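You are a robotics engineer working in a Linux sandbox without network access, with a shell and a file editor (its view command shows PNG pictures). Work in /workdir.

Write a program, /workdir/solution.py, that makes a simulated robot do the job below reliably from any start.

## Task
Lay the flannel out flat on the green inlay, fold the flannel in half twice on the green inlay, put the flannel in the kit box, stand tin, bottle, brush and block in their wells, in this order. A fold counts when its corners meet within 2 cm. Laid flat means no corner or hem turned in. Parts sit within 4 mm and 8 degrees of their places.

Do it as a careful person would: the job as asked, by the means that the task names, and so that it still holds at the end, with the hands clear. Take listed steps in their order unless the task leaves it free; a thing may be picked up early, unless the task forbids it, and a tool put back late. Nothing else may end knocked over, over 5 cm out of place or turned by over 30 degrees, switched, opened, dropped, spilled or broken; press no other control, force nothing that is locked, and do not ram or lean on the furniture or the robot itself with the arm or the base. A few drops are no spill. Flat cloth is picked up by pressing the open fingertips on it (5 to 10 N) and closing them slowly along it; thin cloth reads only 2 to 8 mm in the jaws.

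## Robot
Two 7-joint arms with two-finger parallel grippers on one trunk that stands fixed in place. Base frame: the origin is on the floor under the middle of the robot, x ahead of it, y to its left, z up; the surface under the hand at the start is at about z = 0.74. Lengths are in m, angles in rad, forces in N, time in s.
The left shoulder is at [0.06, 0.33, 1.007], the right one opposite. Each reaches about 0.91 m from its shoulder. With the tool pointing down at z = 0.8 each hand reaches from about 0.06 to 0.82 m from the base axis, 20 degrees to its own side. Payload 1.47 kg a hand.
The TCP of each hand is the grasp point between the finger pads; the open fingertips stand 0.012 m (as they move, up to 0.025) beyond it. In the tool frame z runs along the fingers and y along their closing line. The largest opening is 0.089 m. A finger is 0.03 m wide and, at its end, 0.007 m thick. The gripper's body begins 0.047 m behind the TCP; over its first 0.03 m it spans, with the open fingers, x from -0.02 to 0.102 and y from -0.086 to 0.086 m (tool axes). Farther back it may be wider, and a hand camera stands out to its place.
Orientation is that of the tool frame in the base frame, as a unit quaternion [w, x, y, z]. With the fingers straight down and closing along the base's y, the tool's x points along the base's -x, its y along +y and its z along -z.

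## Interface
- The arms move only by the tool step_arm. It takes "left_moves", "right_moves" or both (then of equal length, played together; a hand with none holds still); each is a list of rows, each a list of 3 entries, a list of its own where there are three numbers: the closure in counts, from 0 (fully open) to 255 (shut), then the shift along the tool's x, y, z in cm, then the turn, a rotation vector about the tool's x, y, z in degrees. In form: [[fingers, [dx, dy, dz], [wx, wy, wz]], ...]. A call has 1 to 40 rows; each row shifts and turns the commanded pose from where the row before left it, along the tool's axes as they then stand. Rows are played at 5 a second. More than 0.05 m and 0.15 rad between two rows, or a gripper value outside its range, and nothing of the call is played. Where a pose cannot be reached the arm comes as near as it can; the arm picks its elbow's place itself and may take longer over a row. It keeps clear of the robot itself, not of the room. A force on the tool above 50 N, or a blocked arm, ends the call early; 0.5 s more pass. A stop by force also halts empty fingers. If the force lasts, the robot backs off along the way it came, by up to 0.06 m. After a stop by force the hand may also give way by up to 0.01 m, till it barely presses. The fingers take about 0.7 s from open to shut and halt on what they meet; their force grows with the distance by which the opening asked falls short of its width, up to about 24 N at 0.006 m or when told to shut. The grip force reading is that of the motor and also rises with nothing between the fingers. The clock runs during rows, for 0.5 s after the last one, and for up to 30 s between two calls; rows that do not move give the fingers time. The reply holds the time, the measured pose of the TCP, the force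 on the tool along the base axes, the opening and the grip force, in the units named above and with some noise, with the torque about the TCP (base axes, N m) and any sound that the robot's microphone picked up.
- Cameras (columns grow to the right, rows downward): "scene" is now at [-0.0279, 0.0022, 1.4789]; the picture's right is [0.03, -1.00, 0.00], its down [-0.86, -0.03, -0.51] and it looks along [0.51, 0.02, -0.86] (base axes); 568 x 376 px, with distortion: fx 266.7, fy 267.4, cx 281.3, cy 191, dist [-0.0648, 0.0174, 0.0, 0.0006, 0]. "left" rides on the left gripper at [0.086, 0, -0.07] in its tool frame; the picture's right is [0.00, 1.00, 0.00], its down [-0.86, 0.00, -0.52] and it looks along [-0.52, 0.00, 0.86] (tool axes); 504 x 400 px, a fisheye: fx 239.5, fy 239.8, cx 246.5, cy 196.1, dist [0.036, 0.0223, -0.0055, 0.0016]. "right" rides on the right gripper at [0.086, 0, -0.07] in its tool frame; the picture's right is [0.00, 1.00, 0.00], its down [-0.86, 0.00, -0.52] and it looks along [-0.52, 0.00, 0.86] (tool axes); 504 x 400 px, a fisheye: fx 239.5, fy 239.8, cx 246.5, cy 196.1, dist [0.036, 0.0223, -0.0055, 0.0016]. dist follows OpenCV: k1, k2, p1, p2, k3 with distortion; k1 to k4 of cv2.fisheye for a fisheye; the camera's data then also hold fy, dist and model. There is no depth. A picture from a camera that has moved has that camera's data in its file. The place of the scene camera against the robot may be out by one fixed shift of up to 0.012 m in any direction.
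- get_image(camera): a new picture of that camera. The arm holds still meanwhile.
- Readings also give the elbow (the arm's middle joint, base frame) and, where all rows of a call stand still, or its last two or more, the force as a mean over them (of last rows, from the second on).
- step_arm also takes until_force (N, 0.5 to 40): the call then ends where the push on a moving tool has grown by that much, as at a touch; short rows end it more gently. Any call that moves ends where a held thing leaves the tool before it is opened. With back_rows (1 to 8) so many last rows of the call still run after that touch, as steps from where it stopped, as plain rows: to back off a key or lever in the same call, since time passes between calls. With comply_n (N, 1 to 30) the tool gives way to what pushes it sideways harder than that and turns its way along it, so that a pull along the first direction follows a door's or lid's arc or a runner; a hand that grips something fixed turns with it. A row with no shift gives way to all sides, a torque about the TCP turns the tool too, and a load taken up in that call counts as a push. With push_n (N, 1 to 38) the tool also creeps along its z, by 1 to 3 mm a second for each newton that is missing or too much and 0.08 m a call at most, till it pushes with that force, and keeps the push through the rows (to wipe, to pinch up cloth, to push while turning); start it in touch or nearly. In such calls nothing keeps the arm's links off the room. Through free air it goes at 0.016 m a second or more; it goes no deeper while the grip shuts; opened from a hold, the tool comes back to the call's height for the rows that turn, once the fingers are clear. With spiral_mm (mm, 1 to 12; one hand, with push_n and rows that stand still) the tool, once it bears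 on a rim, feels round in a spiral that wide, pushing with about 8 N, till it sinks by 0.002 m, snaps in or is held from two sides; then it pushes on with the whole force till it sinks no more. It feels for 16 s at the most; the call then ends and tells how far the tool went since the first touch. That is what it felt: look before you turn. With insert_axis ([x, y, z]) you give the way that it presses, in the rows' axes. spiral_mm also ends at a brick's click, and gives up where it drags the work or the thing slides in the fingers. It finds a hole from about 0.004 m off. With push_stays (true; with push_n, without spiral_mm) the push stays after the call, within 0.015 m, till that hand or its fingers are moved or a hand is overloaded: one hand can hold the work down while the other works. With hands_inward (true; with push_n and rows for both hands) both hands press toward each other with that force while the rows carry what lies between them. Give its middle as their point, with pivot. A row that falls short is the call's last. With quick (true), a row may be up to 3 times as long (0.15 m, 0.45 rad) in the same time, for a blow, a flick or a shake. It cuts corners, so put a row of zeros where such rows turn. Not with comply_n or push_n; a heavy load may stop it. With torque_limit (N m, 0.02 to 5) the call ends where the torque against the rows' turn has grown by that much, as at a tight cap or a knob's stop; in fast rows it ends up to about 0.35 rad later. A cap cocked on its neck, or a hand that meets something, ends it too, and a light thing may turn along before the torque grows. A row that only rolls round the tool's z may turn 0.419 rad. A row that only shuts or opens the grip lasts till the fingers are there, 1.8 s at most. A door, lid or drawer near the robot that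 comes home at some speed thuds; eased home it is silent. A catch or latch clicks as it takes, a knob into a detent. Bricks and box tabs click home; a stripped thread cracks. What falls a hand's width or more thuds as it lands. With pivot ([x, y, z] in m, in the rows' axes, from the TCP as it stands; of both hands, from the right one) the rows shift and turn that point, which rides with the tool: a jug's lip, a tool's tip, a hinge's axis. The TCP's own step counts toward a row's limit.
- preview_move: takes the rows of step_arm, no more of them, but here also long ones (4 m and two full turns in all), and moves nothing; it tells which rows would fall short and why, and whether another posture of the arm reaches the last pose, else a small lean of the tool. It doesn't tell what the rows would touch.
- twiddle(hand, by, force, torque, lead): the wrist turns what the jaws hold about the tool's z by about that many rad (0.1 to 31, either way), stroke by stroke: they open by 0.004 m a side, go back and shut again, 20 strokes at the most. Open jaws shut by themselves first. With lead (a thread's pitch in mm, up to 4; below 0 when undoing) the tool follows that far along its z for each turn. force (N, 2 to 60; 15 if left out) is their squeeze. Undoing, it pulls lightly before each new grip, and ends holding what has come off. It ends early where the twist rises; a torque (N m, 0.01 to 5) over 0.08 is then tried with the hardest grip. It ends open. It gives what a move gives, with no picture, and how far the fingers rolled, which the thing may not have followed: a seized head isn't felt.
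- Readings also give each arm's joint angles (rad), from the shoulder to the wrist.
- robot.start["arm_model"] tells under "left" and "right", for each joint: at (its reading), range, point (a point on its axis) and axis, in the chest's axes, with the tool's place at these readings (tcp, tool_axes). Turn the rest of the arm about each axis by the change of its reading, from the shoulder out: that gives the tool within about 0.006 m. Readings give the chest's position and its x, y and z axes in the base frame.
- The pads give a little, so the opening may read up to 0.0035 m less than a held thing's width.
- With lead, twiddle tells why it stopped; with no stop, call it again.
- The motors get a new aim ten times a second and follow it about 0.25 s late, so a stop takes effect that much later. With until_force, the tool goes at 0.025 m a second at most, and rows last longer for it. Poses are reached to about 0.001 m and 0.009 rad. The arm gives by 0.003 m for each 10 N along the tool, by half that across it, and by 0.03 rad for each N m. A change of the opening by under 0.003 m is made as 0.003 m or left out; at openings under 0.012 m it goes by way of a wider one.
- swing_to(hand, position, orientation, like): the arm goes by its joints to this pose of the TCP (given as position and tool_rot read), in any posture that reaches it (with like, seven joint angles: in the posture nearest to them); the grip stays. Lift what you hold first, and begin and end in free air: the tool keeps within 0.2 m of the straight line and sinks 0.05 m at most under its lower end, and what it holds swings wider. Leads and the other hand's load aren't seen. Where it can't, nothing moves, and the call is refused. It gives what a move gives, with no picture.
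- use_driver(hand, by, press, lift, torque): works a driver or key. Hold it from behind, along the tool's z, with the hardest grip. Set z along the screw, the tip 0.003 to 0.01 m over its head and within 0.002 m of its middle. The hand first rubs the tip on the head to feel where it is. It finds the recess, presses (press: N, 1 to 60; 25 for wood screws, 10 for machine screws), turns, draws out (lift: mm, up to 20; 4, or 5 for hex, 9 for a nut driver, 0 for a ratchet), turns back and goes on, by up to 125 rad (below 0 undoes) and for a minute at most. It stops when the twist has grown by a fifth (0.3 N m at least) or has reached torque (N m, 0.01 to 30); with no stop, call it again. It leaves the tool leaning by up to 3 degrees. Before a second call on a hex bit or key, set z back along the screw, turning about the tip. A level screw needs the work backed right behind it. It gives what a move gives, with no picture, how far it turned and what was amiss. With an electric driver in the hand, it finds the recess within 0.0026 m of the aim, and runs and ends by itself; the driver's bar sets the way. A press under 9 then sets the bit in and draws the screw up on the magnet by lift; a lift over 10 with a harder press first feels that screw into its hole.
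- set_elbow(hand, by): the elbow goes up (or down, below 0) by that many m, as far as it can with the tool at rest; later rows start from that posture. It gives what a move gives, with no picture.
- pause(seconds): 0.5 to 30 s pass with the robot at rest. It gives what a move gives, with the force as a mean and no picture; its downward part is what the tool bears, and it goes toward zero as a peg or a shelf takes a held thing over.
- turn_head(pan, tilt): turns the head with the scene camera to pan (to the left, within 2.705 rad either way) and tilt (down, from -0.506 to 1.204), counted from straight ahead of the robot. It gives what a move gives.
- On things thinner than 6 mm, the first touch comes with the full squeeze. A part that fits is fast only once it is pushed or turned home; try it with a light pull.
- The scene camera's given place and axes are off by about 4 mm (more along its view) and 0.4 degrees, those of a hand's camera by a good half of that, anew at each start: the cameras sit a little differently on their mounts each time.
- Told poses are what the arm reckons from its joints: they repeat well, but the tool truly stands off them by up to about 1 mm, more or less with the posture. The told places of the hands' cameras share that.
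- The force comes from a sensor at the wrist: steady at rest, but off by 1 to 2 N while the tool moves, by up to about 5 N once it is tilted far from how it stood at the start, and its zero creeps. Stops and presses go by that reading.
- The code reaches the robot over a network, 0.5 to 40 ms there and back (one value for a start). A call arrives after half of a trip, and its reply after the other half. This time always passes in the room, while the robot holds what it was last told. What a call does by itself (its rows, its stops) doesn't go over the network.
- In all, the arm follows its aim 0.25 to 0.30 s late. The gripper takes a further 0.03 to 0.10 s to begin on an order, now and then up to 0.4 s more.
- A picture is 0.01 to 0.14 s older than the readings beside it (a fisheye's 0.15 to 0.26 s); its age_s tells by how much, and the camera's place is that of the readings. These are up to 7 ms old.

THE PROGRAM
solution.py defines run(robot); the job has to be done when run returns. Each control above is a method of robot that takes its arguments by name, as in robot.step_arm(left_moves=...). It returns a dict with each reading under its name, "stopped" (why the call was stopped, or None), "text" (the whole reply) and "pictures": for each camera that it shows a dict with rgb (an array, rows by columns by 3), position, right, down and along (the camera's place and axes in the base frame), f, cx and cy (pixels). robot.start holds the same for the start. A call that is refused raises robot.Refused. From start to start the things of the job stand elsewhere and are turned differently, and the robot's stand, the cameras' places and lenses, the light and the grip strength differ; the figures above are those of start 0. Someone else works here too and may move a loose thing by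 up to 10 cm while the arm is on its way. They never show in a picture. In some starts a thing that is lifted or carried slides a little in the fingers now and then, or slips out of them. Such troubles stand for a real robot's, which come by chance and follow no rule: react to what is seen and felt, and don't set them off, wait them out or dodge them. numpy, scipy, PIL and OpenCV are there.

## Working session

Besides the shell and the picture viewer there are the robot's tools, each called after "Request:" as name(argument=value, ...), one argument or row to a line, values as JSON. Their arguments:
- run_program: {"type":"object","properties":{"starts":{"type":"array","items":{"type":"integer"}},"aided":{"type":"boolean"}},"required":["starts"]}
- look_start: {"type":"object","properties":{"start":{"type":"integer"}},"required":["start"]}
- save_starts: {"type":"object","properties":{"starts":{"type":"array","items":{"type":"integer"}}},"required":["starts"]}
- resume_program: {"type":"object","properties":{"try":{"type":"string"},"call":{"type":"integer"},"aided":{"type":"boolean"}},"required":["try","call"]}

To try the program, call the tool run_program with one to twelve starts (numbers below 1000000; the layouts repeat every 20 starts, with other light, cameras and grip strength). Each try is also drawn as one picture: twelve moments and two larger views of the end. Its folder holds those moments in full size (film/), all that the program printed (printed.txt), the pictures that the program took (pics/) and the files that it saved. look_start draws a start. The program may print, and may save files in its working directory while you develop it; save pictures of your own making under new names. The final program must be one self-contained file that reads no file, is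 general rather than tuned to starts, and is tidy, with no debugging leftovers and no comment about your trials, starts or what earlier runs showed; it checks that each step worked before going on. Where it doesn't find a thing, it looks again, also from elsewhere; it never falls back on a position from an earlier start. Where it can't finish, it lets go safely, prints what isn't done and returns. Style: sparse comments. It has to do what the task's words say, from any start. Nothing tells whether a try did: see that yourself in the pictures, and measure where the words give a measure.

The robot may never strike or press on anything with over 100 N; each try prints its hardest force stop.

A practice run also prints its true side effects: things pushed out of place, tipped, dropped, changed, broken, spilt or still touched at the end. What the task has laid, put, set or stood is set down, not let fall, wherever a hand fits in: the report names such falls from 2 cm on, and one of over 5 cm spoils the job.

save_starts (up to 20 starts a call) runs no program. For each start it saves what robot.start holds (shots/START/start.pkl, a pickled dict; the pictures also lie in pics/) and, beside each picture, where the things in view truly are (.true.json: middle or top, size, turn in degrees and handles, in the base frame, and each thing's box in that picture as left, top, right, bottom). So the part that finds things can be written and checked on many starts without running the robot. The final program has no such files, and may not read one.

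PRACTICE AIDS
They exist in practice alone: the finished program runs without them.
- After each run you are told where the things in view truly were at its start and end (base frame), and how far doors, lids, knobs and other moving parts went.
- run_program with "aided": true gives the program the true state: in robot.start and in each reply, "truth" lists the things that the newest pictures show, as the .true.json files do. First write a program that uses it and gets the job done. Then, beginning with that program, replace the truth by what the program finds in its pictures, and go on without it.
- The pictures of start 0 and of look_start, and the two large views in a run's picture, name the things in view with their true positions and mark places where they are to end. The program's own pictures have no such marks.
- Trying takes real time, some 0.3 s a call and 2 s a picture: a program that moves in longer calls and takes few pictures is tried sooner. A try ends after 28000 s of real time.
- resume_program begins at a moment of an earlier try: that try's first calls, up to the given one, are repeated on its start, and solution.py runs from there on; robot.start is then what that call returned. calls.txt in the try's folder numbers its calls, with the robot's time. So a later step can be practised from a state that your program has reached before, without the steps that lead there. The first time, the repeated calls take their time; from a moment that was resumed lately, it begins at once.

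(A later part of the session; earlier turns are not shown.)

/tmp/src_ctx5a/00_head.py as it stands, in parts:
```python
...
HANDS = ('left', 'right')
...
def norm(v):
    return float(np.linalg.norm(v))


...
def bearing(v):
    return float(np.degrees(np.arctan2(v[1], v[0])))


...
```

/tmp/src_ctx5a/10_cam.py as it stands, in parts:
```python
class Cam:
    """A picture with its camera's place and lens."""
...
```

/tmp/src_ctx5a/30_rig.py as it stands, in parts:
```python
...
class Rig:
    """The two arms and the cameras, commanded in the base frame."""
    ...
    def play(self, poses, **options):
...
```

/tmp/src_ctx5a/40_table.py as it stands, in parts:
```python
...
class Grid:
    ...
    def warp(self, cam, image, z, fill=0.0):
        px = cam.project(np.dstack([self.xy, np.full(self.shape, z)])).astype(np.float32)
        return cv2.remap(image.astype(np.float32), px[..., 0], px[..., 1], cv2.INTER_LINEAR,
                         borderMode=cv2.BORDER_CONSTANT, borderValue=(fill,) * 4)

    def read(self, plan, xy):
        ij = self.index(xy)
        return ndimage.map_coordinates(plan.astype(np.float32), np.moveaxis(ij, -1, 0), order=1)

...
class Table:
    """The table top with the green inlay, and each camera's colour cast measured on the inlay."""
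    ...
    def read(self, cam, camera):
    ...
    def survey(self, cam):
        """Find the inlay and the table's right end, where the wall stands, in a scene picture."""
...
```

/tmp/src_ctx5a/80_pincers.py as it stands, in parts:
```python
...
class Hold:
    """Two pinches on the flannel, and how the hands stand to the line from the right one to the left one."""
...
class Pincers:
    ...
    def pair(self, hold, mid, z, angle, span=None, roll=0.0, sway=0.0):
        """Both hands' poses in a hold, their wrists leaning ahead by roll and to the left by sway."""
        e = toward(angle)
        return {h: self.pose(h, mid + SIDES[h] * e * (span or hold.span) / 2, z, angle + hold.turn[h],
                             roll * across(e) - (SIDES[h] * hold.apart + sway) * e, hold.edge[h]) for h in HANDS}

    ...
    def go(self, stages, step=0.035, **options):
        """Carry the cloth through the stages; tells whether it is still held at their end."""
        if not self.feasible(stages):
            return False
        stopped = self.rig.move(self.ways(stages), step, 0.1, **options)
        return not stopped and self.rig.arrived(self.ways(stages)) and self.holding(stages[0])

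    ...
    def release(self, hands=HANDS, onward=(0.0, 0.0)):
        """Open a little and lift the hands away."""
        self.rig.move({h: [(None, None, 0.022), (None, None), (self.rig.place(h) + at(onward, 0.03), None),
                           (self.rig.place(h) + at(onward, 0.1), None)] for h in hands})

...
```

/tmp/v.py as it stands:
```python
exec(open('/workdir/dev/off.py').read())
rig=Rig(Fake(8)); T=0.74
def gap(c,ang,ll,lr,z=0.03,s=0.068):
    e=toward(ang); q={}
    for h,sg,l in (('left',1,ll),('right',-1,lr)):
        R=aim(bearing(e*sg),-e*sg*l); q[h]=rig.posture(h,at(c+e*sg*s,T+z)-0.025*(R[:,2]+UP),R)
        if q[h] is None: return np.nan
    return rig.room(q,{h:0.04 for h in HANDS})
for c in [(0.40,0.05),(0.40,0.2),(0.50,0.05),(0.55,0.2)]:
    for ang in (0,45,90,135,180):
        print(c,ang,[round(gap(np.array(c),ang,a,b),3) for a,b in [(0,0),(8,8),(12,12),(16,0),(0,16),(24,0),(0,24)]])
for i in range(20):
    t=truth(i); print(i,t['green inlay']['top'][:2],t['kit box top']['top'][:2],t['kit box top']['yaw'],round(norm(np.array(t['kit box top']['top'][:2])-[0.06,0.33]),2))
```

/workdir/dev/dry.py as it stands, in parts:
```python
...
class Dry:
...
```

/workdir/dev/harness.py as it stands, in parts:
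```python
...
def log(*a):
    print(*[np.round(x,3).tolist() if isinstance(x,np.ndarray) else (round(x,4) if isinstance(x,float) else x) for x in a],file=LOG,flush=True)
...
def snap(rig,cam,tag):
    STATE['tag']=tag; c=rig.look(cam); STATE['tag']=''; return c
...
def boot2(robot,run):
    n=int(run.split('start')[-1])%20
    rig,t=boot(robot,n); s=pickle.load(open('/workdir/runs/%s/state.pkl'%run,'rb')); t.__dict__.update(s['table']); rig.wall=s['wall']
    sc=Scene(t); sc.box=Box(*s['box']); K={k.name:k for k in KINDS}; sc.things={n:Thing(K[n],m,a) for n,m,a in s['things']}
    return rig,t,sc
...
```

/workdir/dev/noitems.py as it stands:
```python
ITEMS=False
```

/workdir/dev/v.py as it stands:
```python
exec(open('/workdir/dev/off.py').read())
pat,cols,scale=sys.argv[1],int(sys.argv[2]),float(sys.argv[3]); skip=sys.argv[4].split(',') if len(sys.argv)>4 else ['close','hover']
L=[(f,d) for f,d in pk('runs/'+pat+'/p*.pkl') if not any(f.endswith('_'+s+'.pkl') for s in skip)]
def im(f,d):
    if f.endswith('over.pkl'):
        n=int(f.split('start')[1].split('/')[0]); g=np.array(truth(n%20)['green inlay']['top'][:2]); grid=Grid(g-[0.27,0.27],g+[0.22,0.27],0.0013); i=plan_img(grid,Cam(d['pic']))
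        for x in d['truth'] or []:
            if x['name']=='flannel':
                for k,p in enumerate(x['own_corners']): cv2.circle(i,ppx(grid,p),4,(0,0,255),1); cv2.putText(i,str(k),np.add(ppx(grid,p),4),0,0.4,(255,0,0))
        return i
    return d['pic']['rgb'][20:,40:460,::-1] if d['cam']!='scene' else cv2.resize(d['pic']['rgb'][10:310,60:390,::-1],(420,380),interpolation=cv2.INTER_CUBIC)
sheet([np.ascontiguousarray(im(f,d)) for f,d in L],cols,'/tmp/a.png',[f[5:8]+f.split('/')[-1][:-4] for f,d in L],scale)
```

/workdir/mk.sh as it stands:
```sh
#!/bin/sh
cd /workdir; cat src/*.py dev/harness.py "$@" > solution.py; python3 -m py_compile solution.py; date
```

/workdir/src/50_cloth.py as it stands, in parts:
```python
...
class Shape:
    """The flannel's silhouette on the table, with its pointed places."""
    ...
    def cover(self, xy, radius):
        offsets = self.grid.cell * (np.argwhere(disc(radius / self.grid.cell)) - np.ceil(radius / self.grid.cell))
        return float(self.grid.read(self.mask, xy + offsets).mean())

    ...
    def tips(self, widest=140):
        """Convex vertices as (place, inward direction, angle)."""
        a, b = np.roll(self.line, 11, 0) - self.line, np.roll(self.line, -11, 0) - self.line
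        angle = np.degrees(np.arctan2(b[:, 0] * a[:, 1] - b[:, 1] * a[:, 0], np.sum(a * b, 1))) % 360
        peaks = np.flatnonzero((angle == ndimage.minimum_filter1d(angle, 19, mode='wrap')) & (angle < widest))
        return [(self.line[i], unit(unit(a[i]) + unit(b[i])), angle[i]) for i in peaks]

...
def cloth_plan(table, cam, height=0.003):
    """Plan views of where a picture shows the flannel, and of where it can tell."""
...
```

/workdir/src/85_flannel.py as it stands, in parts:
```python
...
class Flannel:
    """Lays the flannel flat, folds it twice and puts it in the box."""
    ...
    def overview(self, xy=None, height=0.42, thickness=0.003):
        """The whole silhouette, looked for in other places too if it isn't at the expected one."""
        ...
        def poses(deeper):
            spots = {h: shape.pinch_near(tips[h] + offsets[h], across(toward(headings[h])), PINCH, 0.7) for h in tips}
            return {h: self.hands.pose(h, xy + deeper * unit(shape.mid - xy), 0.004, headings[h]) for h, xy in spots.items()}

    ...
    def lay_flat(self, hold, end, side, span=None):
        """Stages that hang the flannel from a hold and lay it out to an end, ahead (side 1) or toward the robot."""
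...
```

View /tmp/a.png

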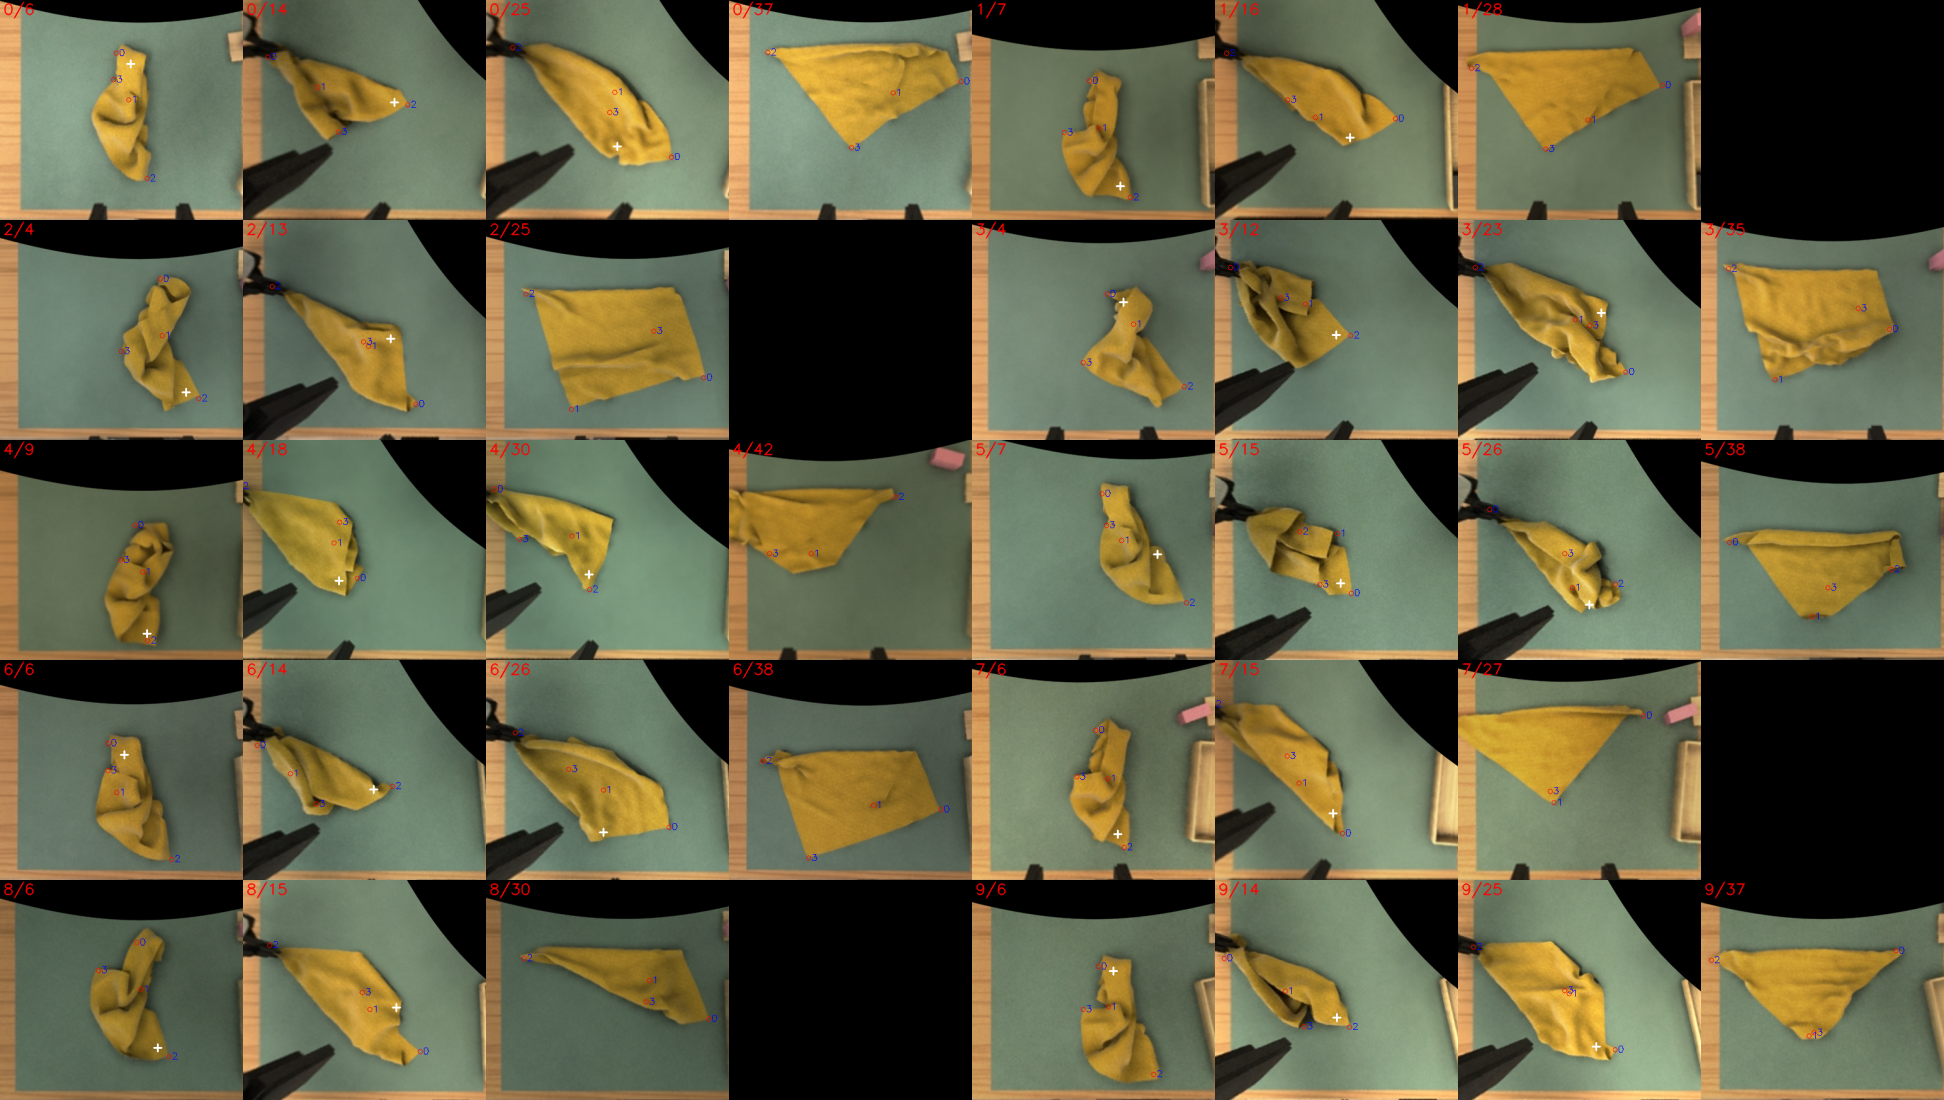

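```bash
cd /workdir; sed -n 16,40p runs/034_start8/log.txt | cut -c1-200; cat > /tmp/p.py <<'E'
exec(open('/workdir/dev/dry.py').read())
for n in (0,3,5,6,9):
    run='runs/034_start%d'%n; calls=[int(l.split()[1]) for l in open(run+'/log.txt') if l.startswith('VIEW')]
    r=Dry(n); rig=Rig(r); t=Table(rig); t.survey(t.read(Cam(r.start['pictures']['scene']),'scene')); s=pickle.load(open('runs/022_start%d/state.pkl'%n,'rb')); t.__dict__.update(s['table'])
    d=pickle.load(open(glob.glob(run+'/p%03d_*'%calls[0])[0],'rb')); rig.now=d['last']; sh=Shape(t.grid,cloth_plan(t,t.read(Cam(d['pic']),d['cam']))[0]); tips=sh.tips()
    C=np.array([x for x in d['truth'] if x['name']=='flannel'][0]['own_corners'])[:,:2]
    print(n,[(np.round(p,2).tolist(),round(a),round(sh.cover(p,0.05),2),round(sh.cover(p,0.03),2),round(bearing(-i)),'C' if norm(p-C[2])<0.02 else '') for p,i,a in tips])
E
python3 /tmp/p.py
```

```text
# 13 step_arm  t=33.5 (23)   l [0.5898, 0.4029, 0.778] F[-0.3, -0.1, -0.2] w0.002/27.8
DRAW 13 True
# 14 step_arm  t=35.1 (8)   r [0.4424, 0.1102, 1.0092] F[0.2, 0.0, 0.1] w0.0404/0.1
# 15 get_image right t=None (2)  
# 16 step_arm  t=37.9 (12)   r [0.4717, 0.1516, 0.859] F[0.0, 0.0, 0.3] w0.0404/0.0
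# 17 get_image right t=None (2)  
# 18 step_arm  t=39.6 (8)   r [0.4665, 0.1492, 0.7689] F[0.2, -0.2, 0.2] w0.0404/0.0
# 19 step_arm  t=42.6 (20)   r [0.4667, 0.151, 0.7668] F[-1.2, -0.6, 8.4] w0.0/18.4
# 20 step_arm  t=44.0 (9)   r [0.4657, 0.1463, 0.7988] F[0.0, -0.2, -0.3] w0.0/18.4
   SHORT {'right': 0.006} ["right joints allow a turn about the tool's z of: [3.84, -3.316]"] [0.419, 0.82, 0.604, 1.485, -0.52, 1.005, -0.04]
# 21 step_arm  t=45.1 (8)   r [0.4679, 0.1542, 0.7693] F[-0.1, 0.1, 0.7] w0.04/0.2
# 22 step_arm  t=52.7 (55)   r [0.4678, 0.1559, 0.7675] F[-0.7, 0.0, 7.8] w0.0036/4.8
# 23 step_arm  t=54.1 (11)   r [0.4665, 0.1522, 0.7974] F[0.4, 0.2, -0.2] w0.0024/27.9
   SHORT {'right': 0.007} ["right joints allow a turn about the tool's z of: [3.84, -3.142]"] [0.44, 0.836, 0.593, 1.459, -0.517, 1.009, -0.051]
PINCH 23 True [0.0024]
# 24 step_arm  t=58.1 (37)   l [0.2392, 0.3703, 1.1101] F[0.2, -0.2, 0.1] w0.002/27.7 r [0.2392, 0.0914, 1.1103] F[0.2, 0.2, -0.2] w0.0024/27.4
# 25 step_arm  t=59.4 (11) stopped in row 1 (right hand): the force on the tool changed by as much as was asked; the commanded pose now l  l [0.24, 0.3792, 1.1095] F[-0.1, -1.3, 0.1] w0.002/28.1 r [0.
# 26 step_arm  t=63.7 (41)   l [0.5702, 0.378, 0.7719] F[0.2, -1.0, 0.3] w0.002/27.8 r [0.5701, 0.0856, 0.7728] F[0.1, 0.6, 1.2] w0.0024/28.0
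LAID 26 True 0.29
# 27 step_arm  t=65.4 (9)   l [0.5891, 0.3791, 0.8718] F[-0.1, 0.5, -0.2] w0.022/0.1 r [0.5893, 0.0849, 0.872] F[0.3, -0.1, -0.2] w0.0224/0.1
# 28 step_arm  t=68.2 (3)   r [0.4198, -0.1085, 0.9897] F[0.1, 0.1, 0.2] w0.0404/0.0
# 29 step_arm  t=70.4 (3)   l [0.3982, 0.1807, 1.077] F[0.0, -0.2, -0.1] w0.0404/0.1
# 30 get_image left t=None (2)  
VIEW 30 area 0.36 sides [408, 58, 163, 365] diag [457, 162] blunt 28 stray 15 | open 0.36 d [157, 283, 289, 143, 432, 49] 
# 31 swing_to  t=72.8 (3)   l [0.5747, 0.4038, 0.8588] F[0.2, 0.0, 0.0] w0.0404/0.1
0 [([0.3, 0.07], 115, 0.3, 0.36, -141, 'C'), ([0.36, 0.06], 129, 0.43, 0.4, -81, ''), ([0.58, 0.07], 110, 0.33, 0.35, -58, ''), ([0.6, 0.12], 96, 0.27, 0.3, 22, '')]
3 [([0.33, -0.03], 99, 0.27, 0.3, -94, 'C'), ([0.51, 0.04], 136, 0.37, 0.41, -72, ''), ([0.55, 0.07], 122, 0.35, 0.36, -14, ''), ([0.53, 0.13], 59, 0.23, 0.22, 72, ''), ([0.38, 0.19], 114, 0.31, 0.34, 93, ''), ([0.28, 0.03], 89, 0.29, 0.29, -174, '')]
5 [([0.44, -0.13], 88, 0.26, 0.28, -117, 'C'), ([0.56, -0.08], 133, 0.43, 0.4, -44, ''), ([0.7, -0.01], 108, 0.32, 0.34, -44, ''), ([0.7, 0.05], 91, 0.26, 0.29, 38, '')]
6 [([0.41, 0.11], 93, 0.26, 0.29, -130, 'C'), ([0.53, 0.13], 132, 0.44, 0.41, -62, ''), ([0.67, 0.18], 121, 0.34, 0.37, -34, ''), ([0.68, 0.24], 89, 0.26, 0.29, 42, '')]
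9 [([0.31, 0.08], 107, 0.29, 0.33, -132, 'C'), ([0.57, 0.14], 104, 0.3, 0.33, -43, ''), ([0.58, 0.2], 109, 0.28, 0.32, 26, ''), ([0.49, 0.21], 113, 0.55, 0.44, 109, ''), ([0.46, 0.24], 116, 0.37, 0.35, 35, '')]
```

```bash
cd /workdir; cat > dev/x7.py <<'E'
def run(robot):
    rig,t,sc=boot2(robot,'022_start8'); f=Flannel(sc); hands=f.hands
    hold=Hold(hands.poses()); hold.span-=0.006; mid=np.array([0.55,hold.mid[1]])
    P=lambda dx,z=0.345:hands.pair(hold,mid+(dx,0),z,90)
    hands.go([P(0)],rest=4); snap(rig,'scene','hang')
    for name,st in (('fore',[P(-0.13),P(-0.13),P(0),P(0)]*2),('up',[P(0,0.47),P(0,0.47),P(0,0.33),P(0,0.33)]*2)):
        rig.play({h:[(*s[h],0.0) for s in st+st[-1:]*5] for h in HANDS},quick=True); snap(rig,'scene',name)
    hands.go([P(0),*f.lay_flat(hold,np.array([0.57,mid[1]]),1)[1]]); hands.release(); f.overview()
E
./mk.sh dev/h2.py dev/h3.py dev/noitems.py dev/x7.py
```

```text
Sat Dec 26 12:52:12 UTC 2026
```

Request:
resume_program(
  try="034_start8",
  call=25,
  aided=true,
)

```text
start 8: the program ran to its end; ended at 83 s after 11 calls; force stops 0; side effects: none; picture: runs/035_start8/film.png
truly, at the start (base frame, m): flannel middle [0.505, 0.189, 0.755], its own corners [[0.61, 0.185, 0.741], [0.507, 0.177, 0.741], [0.357, 0.114, 0.741], [0.549, 0.271, 0.741]], 30% lying open; green inlay top [0.52, 0.2, 0.74], turned -90.0 degrees; kit box top [0.423, -0.146, 0.746], turned -177.0 degrees; kit box middle [0.425, -0.179, 0.755], turned -177.0 degrees; polish tin middle [0.626, -0.235, 0.763], turned 130.0 degrees; cleaner bottle middle [0.721, -0.258, 0.751], turned -88.0 degrees; round brush middle [0.633, -0.134, 0.773], turned -20.0 degrees; buffing block middle [0.63, -0.048, 0.776], turned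 11.0 degrees; small goods board middle [0.644, -0.16, 0.743], turned -88.0 degrees
truly, at the end (base frame, m): flannel middle [0.537, 0.175, 0.746], its own corners [[0.442, -0.008, 0.741], [0.524, 0.124, 0.744], [0.569, 0.405, 0.753], [0.476, 0.128, 0.741]], 35% lying open; green inlay top [0.52, 0.2, 0.74], turned -90.0 degrees; kit box top [0.423, -0.146, 0.746], turned -177.0 degrees; kit box middle [0.425, -0.179, 0.755], turned -177.0 degrees; polish tin middle [0.626, -0.235, 0.763], turned 130.0 degrees; cleaner bottle middle [0.721, -0.258, 0.751], turned -88.0 degrees; round brush middle [0.633, -0.134, 0.773], turned -20.0 degrees; buffing block middle [0.63, -0.048, 0.776], turned 11.0 degrees; small goods board middle [0.644, -0.16, 0.743], turned -88.0 degrees
```

```bash
cd /workdir; cut -c1-200 runs/035_start8/log.txt; python3 dev/v.py '035_start8' 4 1
```

```text
# 1 step_arm  t=62.7 (17)   l [0.5493, 0.3772, 1.1091] F[0.1, -1.2, 0.0] w0.002/28.1 r [0.5454, 0.0825, 1.1112] F[0.1, 1.6, -0.2] w0.0024/27.9
# 2 get_image scene t=None (1)  
# 3 step_arm  t=66.4 (20)   l [0.5505, 0.3763, 1.1105] F[-0.2, -1.0, -0.2] w0.002/28.1 r [0.546, 0.0827, 1.1113] F[0.2, 1.3, -0.2] w0.0024/27.8
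# 4 get_image scene t=None (1)  
# 5 step_arm  t=70.2 (20)   l [0.5504, 0.376, 1.0951] F[0.1, -0.8, -0.1] w0.002/28.1 r [0.5471, 0.0837, 1.0961] F[0.1, 0.8, -0.1] w0.0024/27.8
# 6 get_image scene t=None (1)  
# 7 step_arm  t=76.4 (35)   l [0.5703, 0.3755, 0.7721] F[0.3, -0.6, 0.1] w0.002/28.5 r [0.5693, 0.0859, 0.7724] F[0.1, 0.6, 1.3] w0.0024/27.8
# 8 step_arm  t=78.3 (8)   l [0.5704, 0.3766, 0.8725] F[0.0, 0.0, 0.0] w0.022/0.0 r [0.5692, 0.0857, 0.873] F[0.4, -0.1, 0.3] w0.0224/0.1
# 9 step_arm  t=81.1 (3)   r [0.4196, -0.1088, 0.9901] F[0.3, 0.1, 0.1] w0.0404/0.1
# 10 step_arm  t=83.3 (3)   l [0.3971, 0.1816, 1.0762] F[0.2, -0.3, -0.3] w0.0404/0.0
# 11 get_image left t=None (2)  
VIEW 11 area 0.35 sides [396, 59, 158, 350] diag [440, 164] blunt 19 stray 17 | open 0.35 d [155, 285, 292, 140, 432, 48] 
```

View /tmp/a.png

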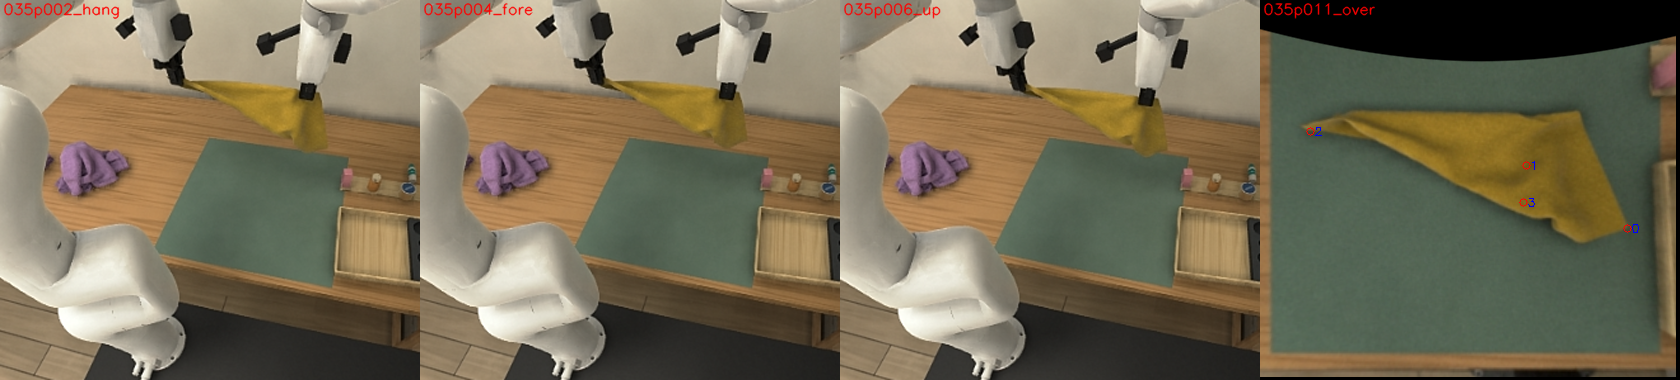

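```bash
cd /workdir; ls runs/ | grep -E "^02[01]" | tr '\n' ' '; cat > /tmp/p.py <<'E'
exec(open('/workdir/dev/dry.py').read())
def feats(t,cam,sh,p):
    g=t.grid; V=np.log(g.warp(cam,cam.value,t.z+0.003)+4); d=np.linalg.norm(g.xy-p,axis=-1)
    out=ndimage.distance_transform_edt(~sh.mask)*g.cell; ins=ndimage.distance_transform_edt(sh.mask)*g.cell
    green=g.warp(cam,np.hypot(cam.red,cam.blue)<0.12,t.z)>0.5
    a=V[(d<0.035)&(out>0.004)&(out<0.012)&green]; b=V[(d<0.06)&(out>0.025)&green]
    I=(d<0.05)&(ins>0.005); G=ndimage.gaussian_gradient_magnitude(V,1.0)
    return round(100*(np.median(b)-np.mean(a)),1),round(100*V[I].std(),1),round(1000*G[I].mean(),1)
for r in('034','022'):
  for n in range(10):
    run='runs/%s_start%d'%(r,n); calls=[int(l.split()[1]) for l in open(run+'/log.txt') if l.startswith('VIEW')]
    if r=='022': continue
    rb=Dry(n); rig=Rig(rb); t=Table(rig); t.survey(t.read(Cam(rb.start['pictures']['scene']),'scene')); s=pickle.load(open('runs/022_start%d/state.pkl'%n,'rb')); t.__dict__.update(s['table'])
    d=pickle.load(open(glob.glob(run+'/p%03d_*'%calls[0])[0],'rb')); rig.now=d['last']; cam=t.read(Cam(d['pic']),d['cam']); sh=Shape(t.grid,cloth_plan(t,cam)[0]); tips=sh.tips()
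    C=np.array([x for x in d['truth'] if x['name']=='flannel'][0]['own_corners'])[:,:2]
    print(n,' | '.join('%s %d %s'%('C' if norm(p-C[2])<0.02 else '-',a,' '.join(map(str,feats(t,cam,sh,p)))) for p,i,a in tips))
E
python3 /tmp/p.py 2>&1 | grep -v Warn
```

```text
020_start0 020_start1 020_start2 020_start3 020_start4 020_start5 020_start6 020_start7 020_start8 020_start9 021_start0 021_start13 021_start2 021_start4 021_start5 021_start9 0 C 114 13.6 14.7 39.9 | - 128 22.3 20.1 54.9 | - 110 29.0 8.7 29.5 | - 95 14.0 7.3 23.4
1 - 108 22.3 8.7 32.2 | - 114 11.1 7.8 28.1 | - 113 5.2 7.3 24.3 | - 132 11.1 13.0 25.2 | C 87 17.2 6.0 28.1
2 C 96 5.5 8.0 21.1 | - 131 20.2 29.3 67.9 | - 106 13.7 26.7 65.9 | - 131 22.5 11.5 31.8 | - 139 15.5 20.8 41.3 | - 86 12.2 10.9 28.8
3 C 98 3.6 7.2 19.8 | - 135 16.6 6.1 18.7 | - 121 15.7 10.7 27.0 | - 58 27.1 15.6 41.8 | - 113 3.7 9.4 23.7 | - 88 13.6 14.2 31.5
4 C 95 19.1 6.9 25.3 | - 134 28.3 16.5 51.9 | - 115 20.4 18.6 55.6 | - 103 20.0 17.4 45.6 | - 136 13.1 18.8 30.5
5 C 88 7.1 8.0 23.8 | - 132 24.7 12.8 42.8 | - 107 32.5 11.1 36.3 | - 91 12.1 7.6 25.1
6 C 93 7.1 11.7 35.0 | - 131 27.7 15.9 44.3 | - 120 28.2 7.7 25.7 | - 89 13.3 6.6 21.3
7 - 99 24.4 4.1 21.6 | - 113 18.9 8.3 32.6 | - 117 13.7 10.3 38.4 | - 110 28.3 12.8 29.4 | - 124 11.3 13.9 24.7 | C 83 12.3 9.2 27.4
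8 C 104 5.3 7.2 18.7 | - 131 30.9 16.0 40.4 | - 124 22.3 13.9 36.3 | - 105 11.9 7.5 26.7 | - 114 4.0 5.7 23.0
9 C 106 14.3 7.1 25.6 | - 103 20.7 7.1 23.9 | - 108 15.8 7.3 25.0 | - 113 17.6 12.2 34.8 | - 115 8.9 9.8 28.3
```

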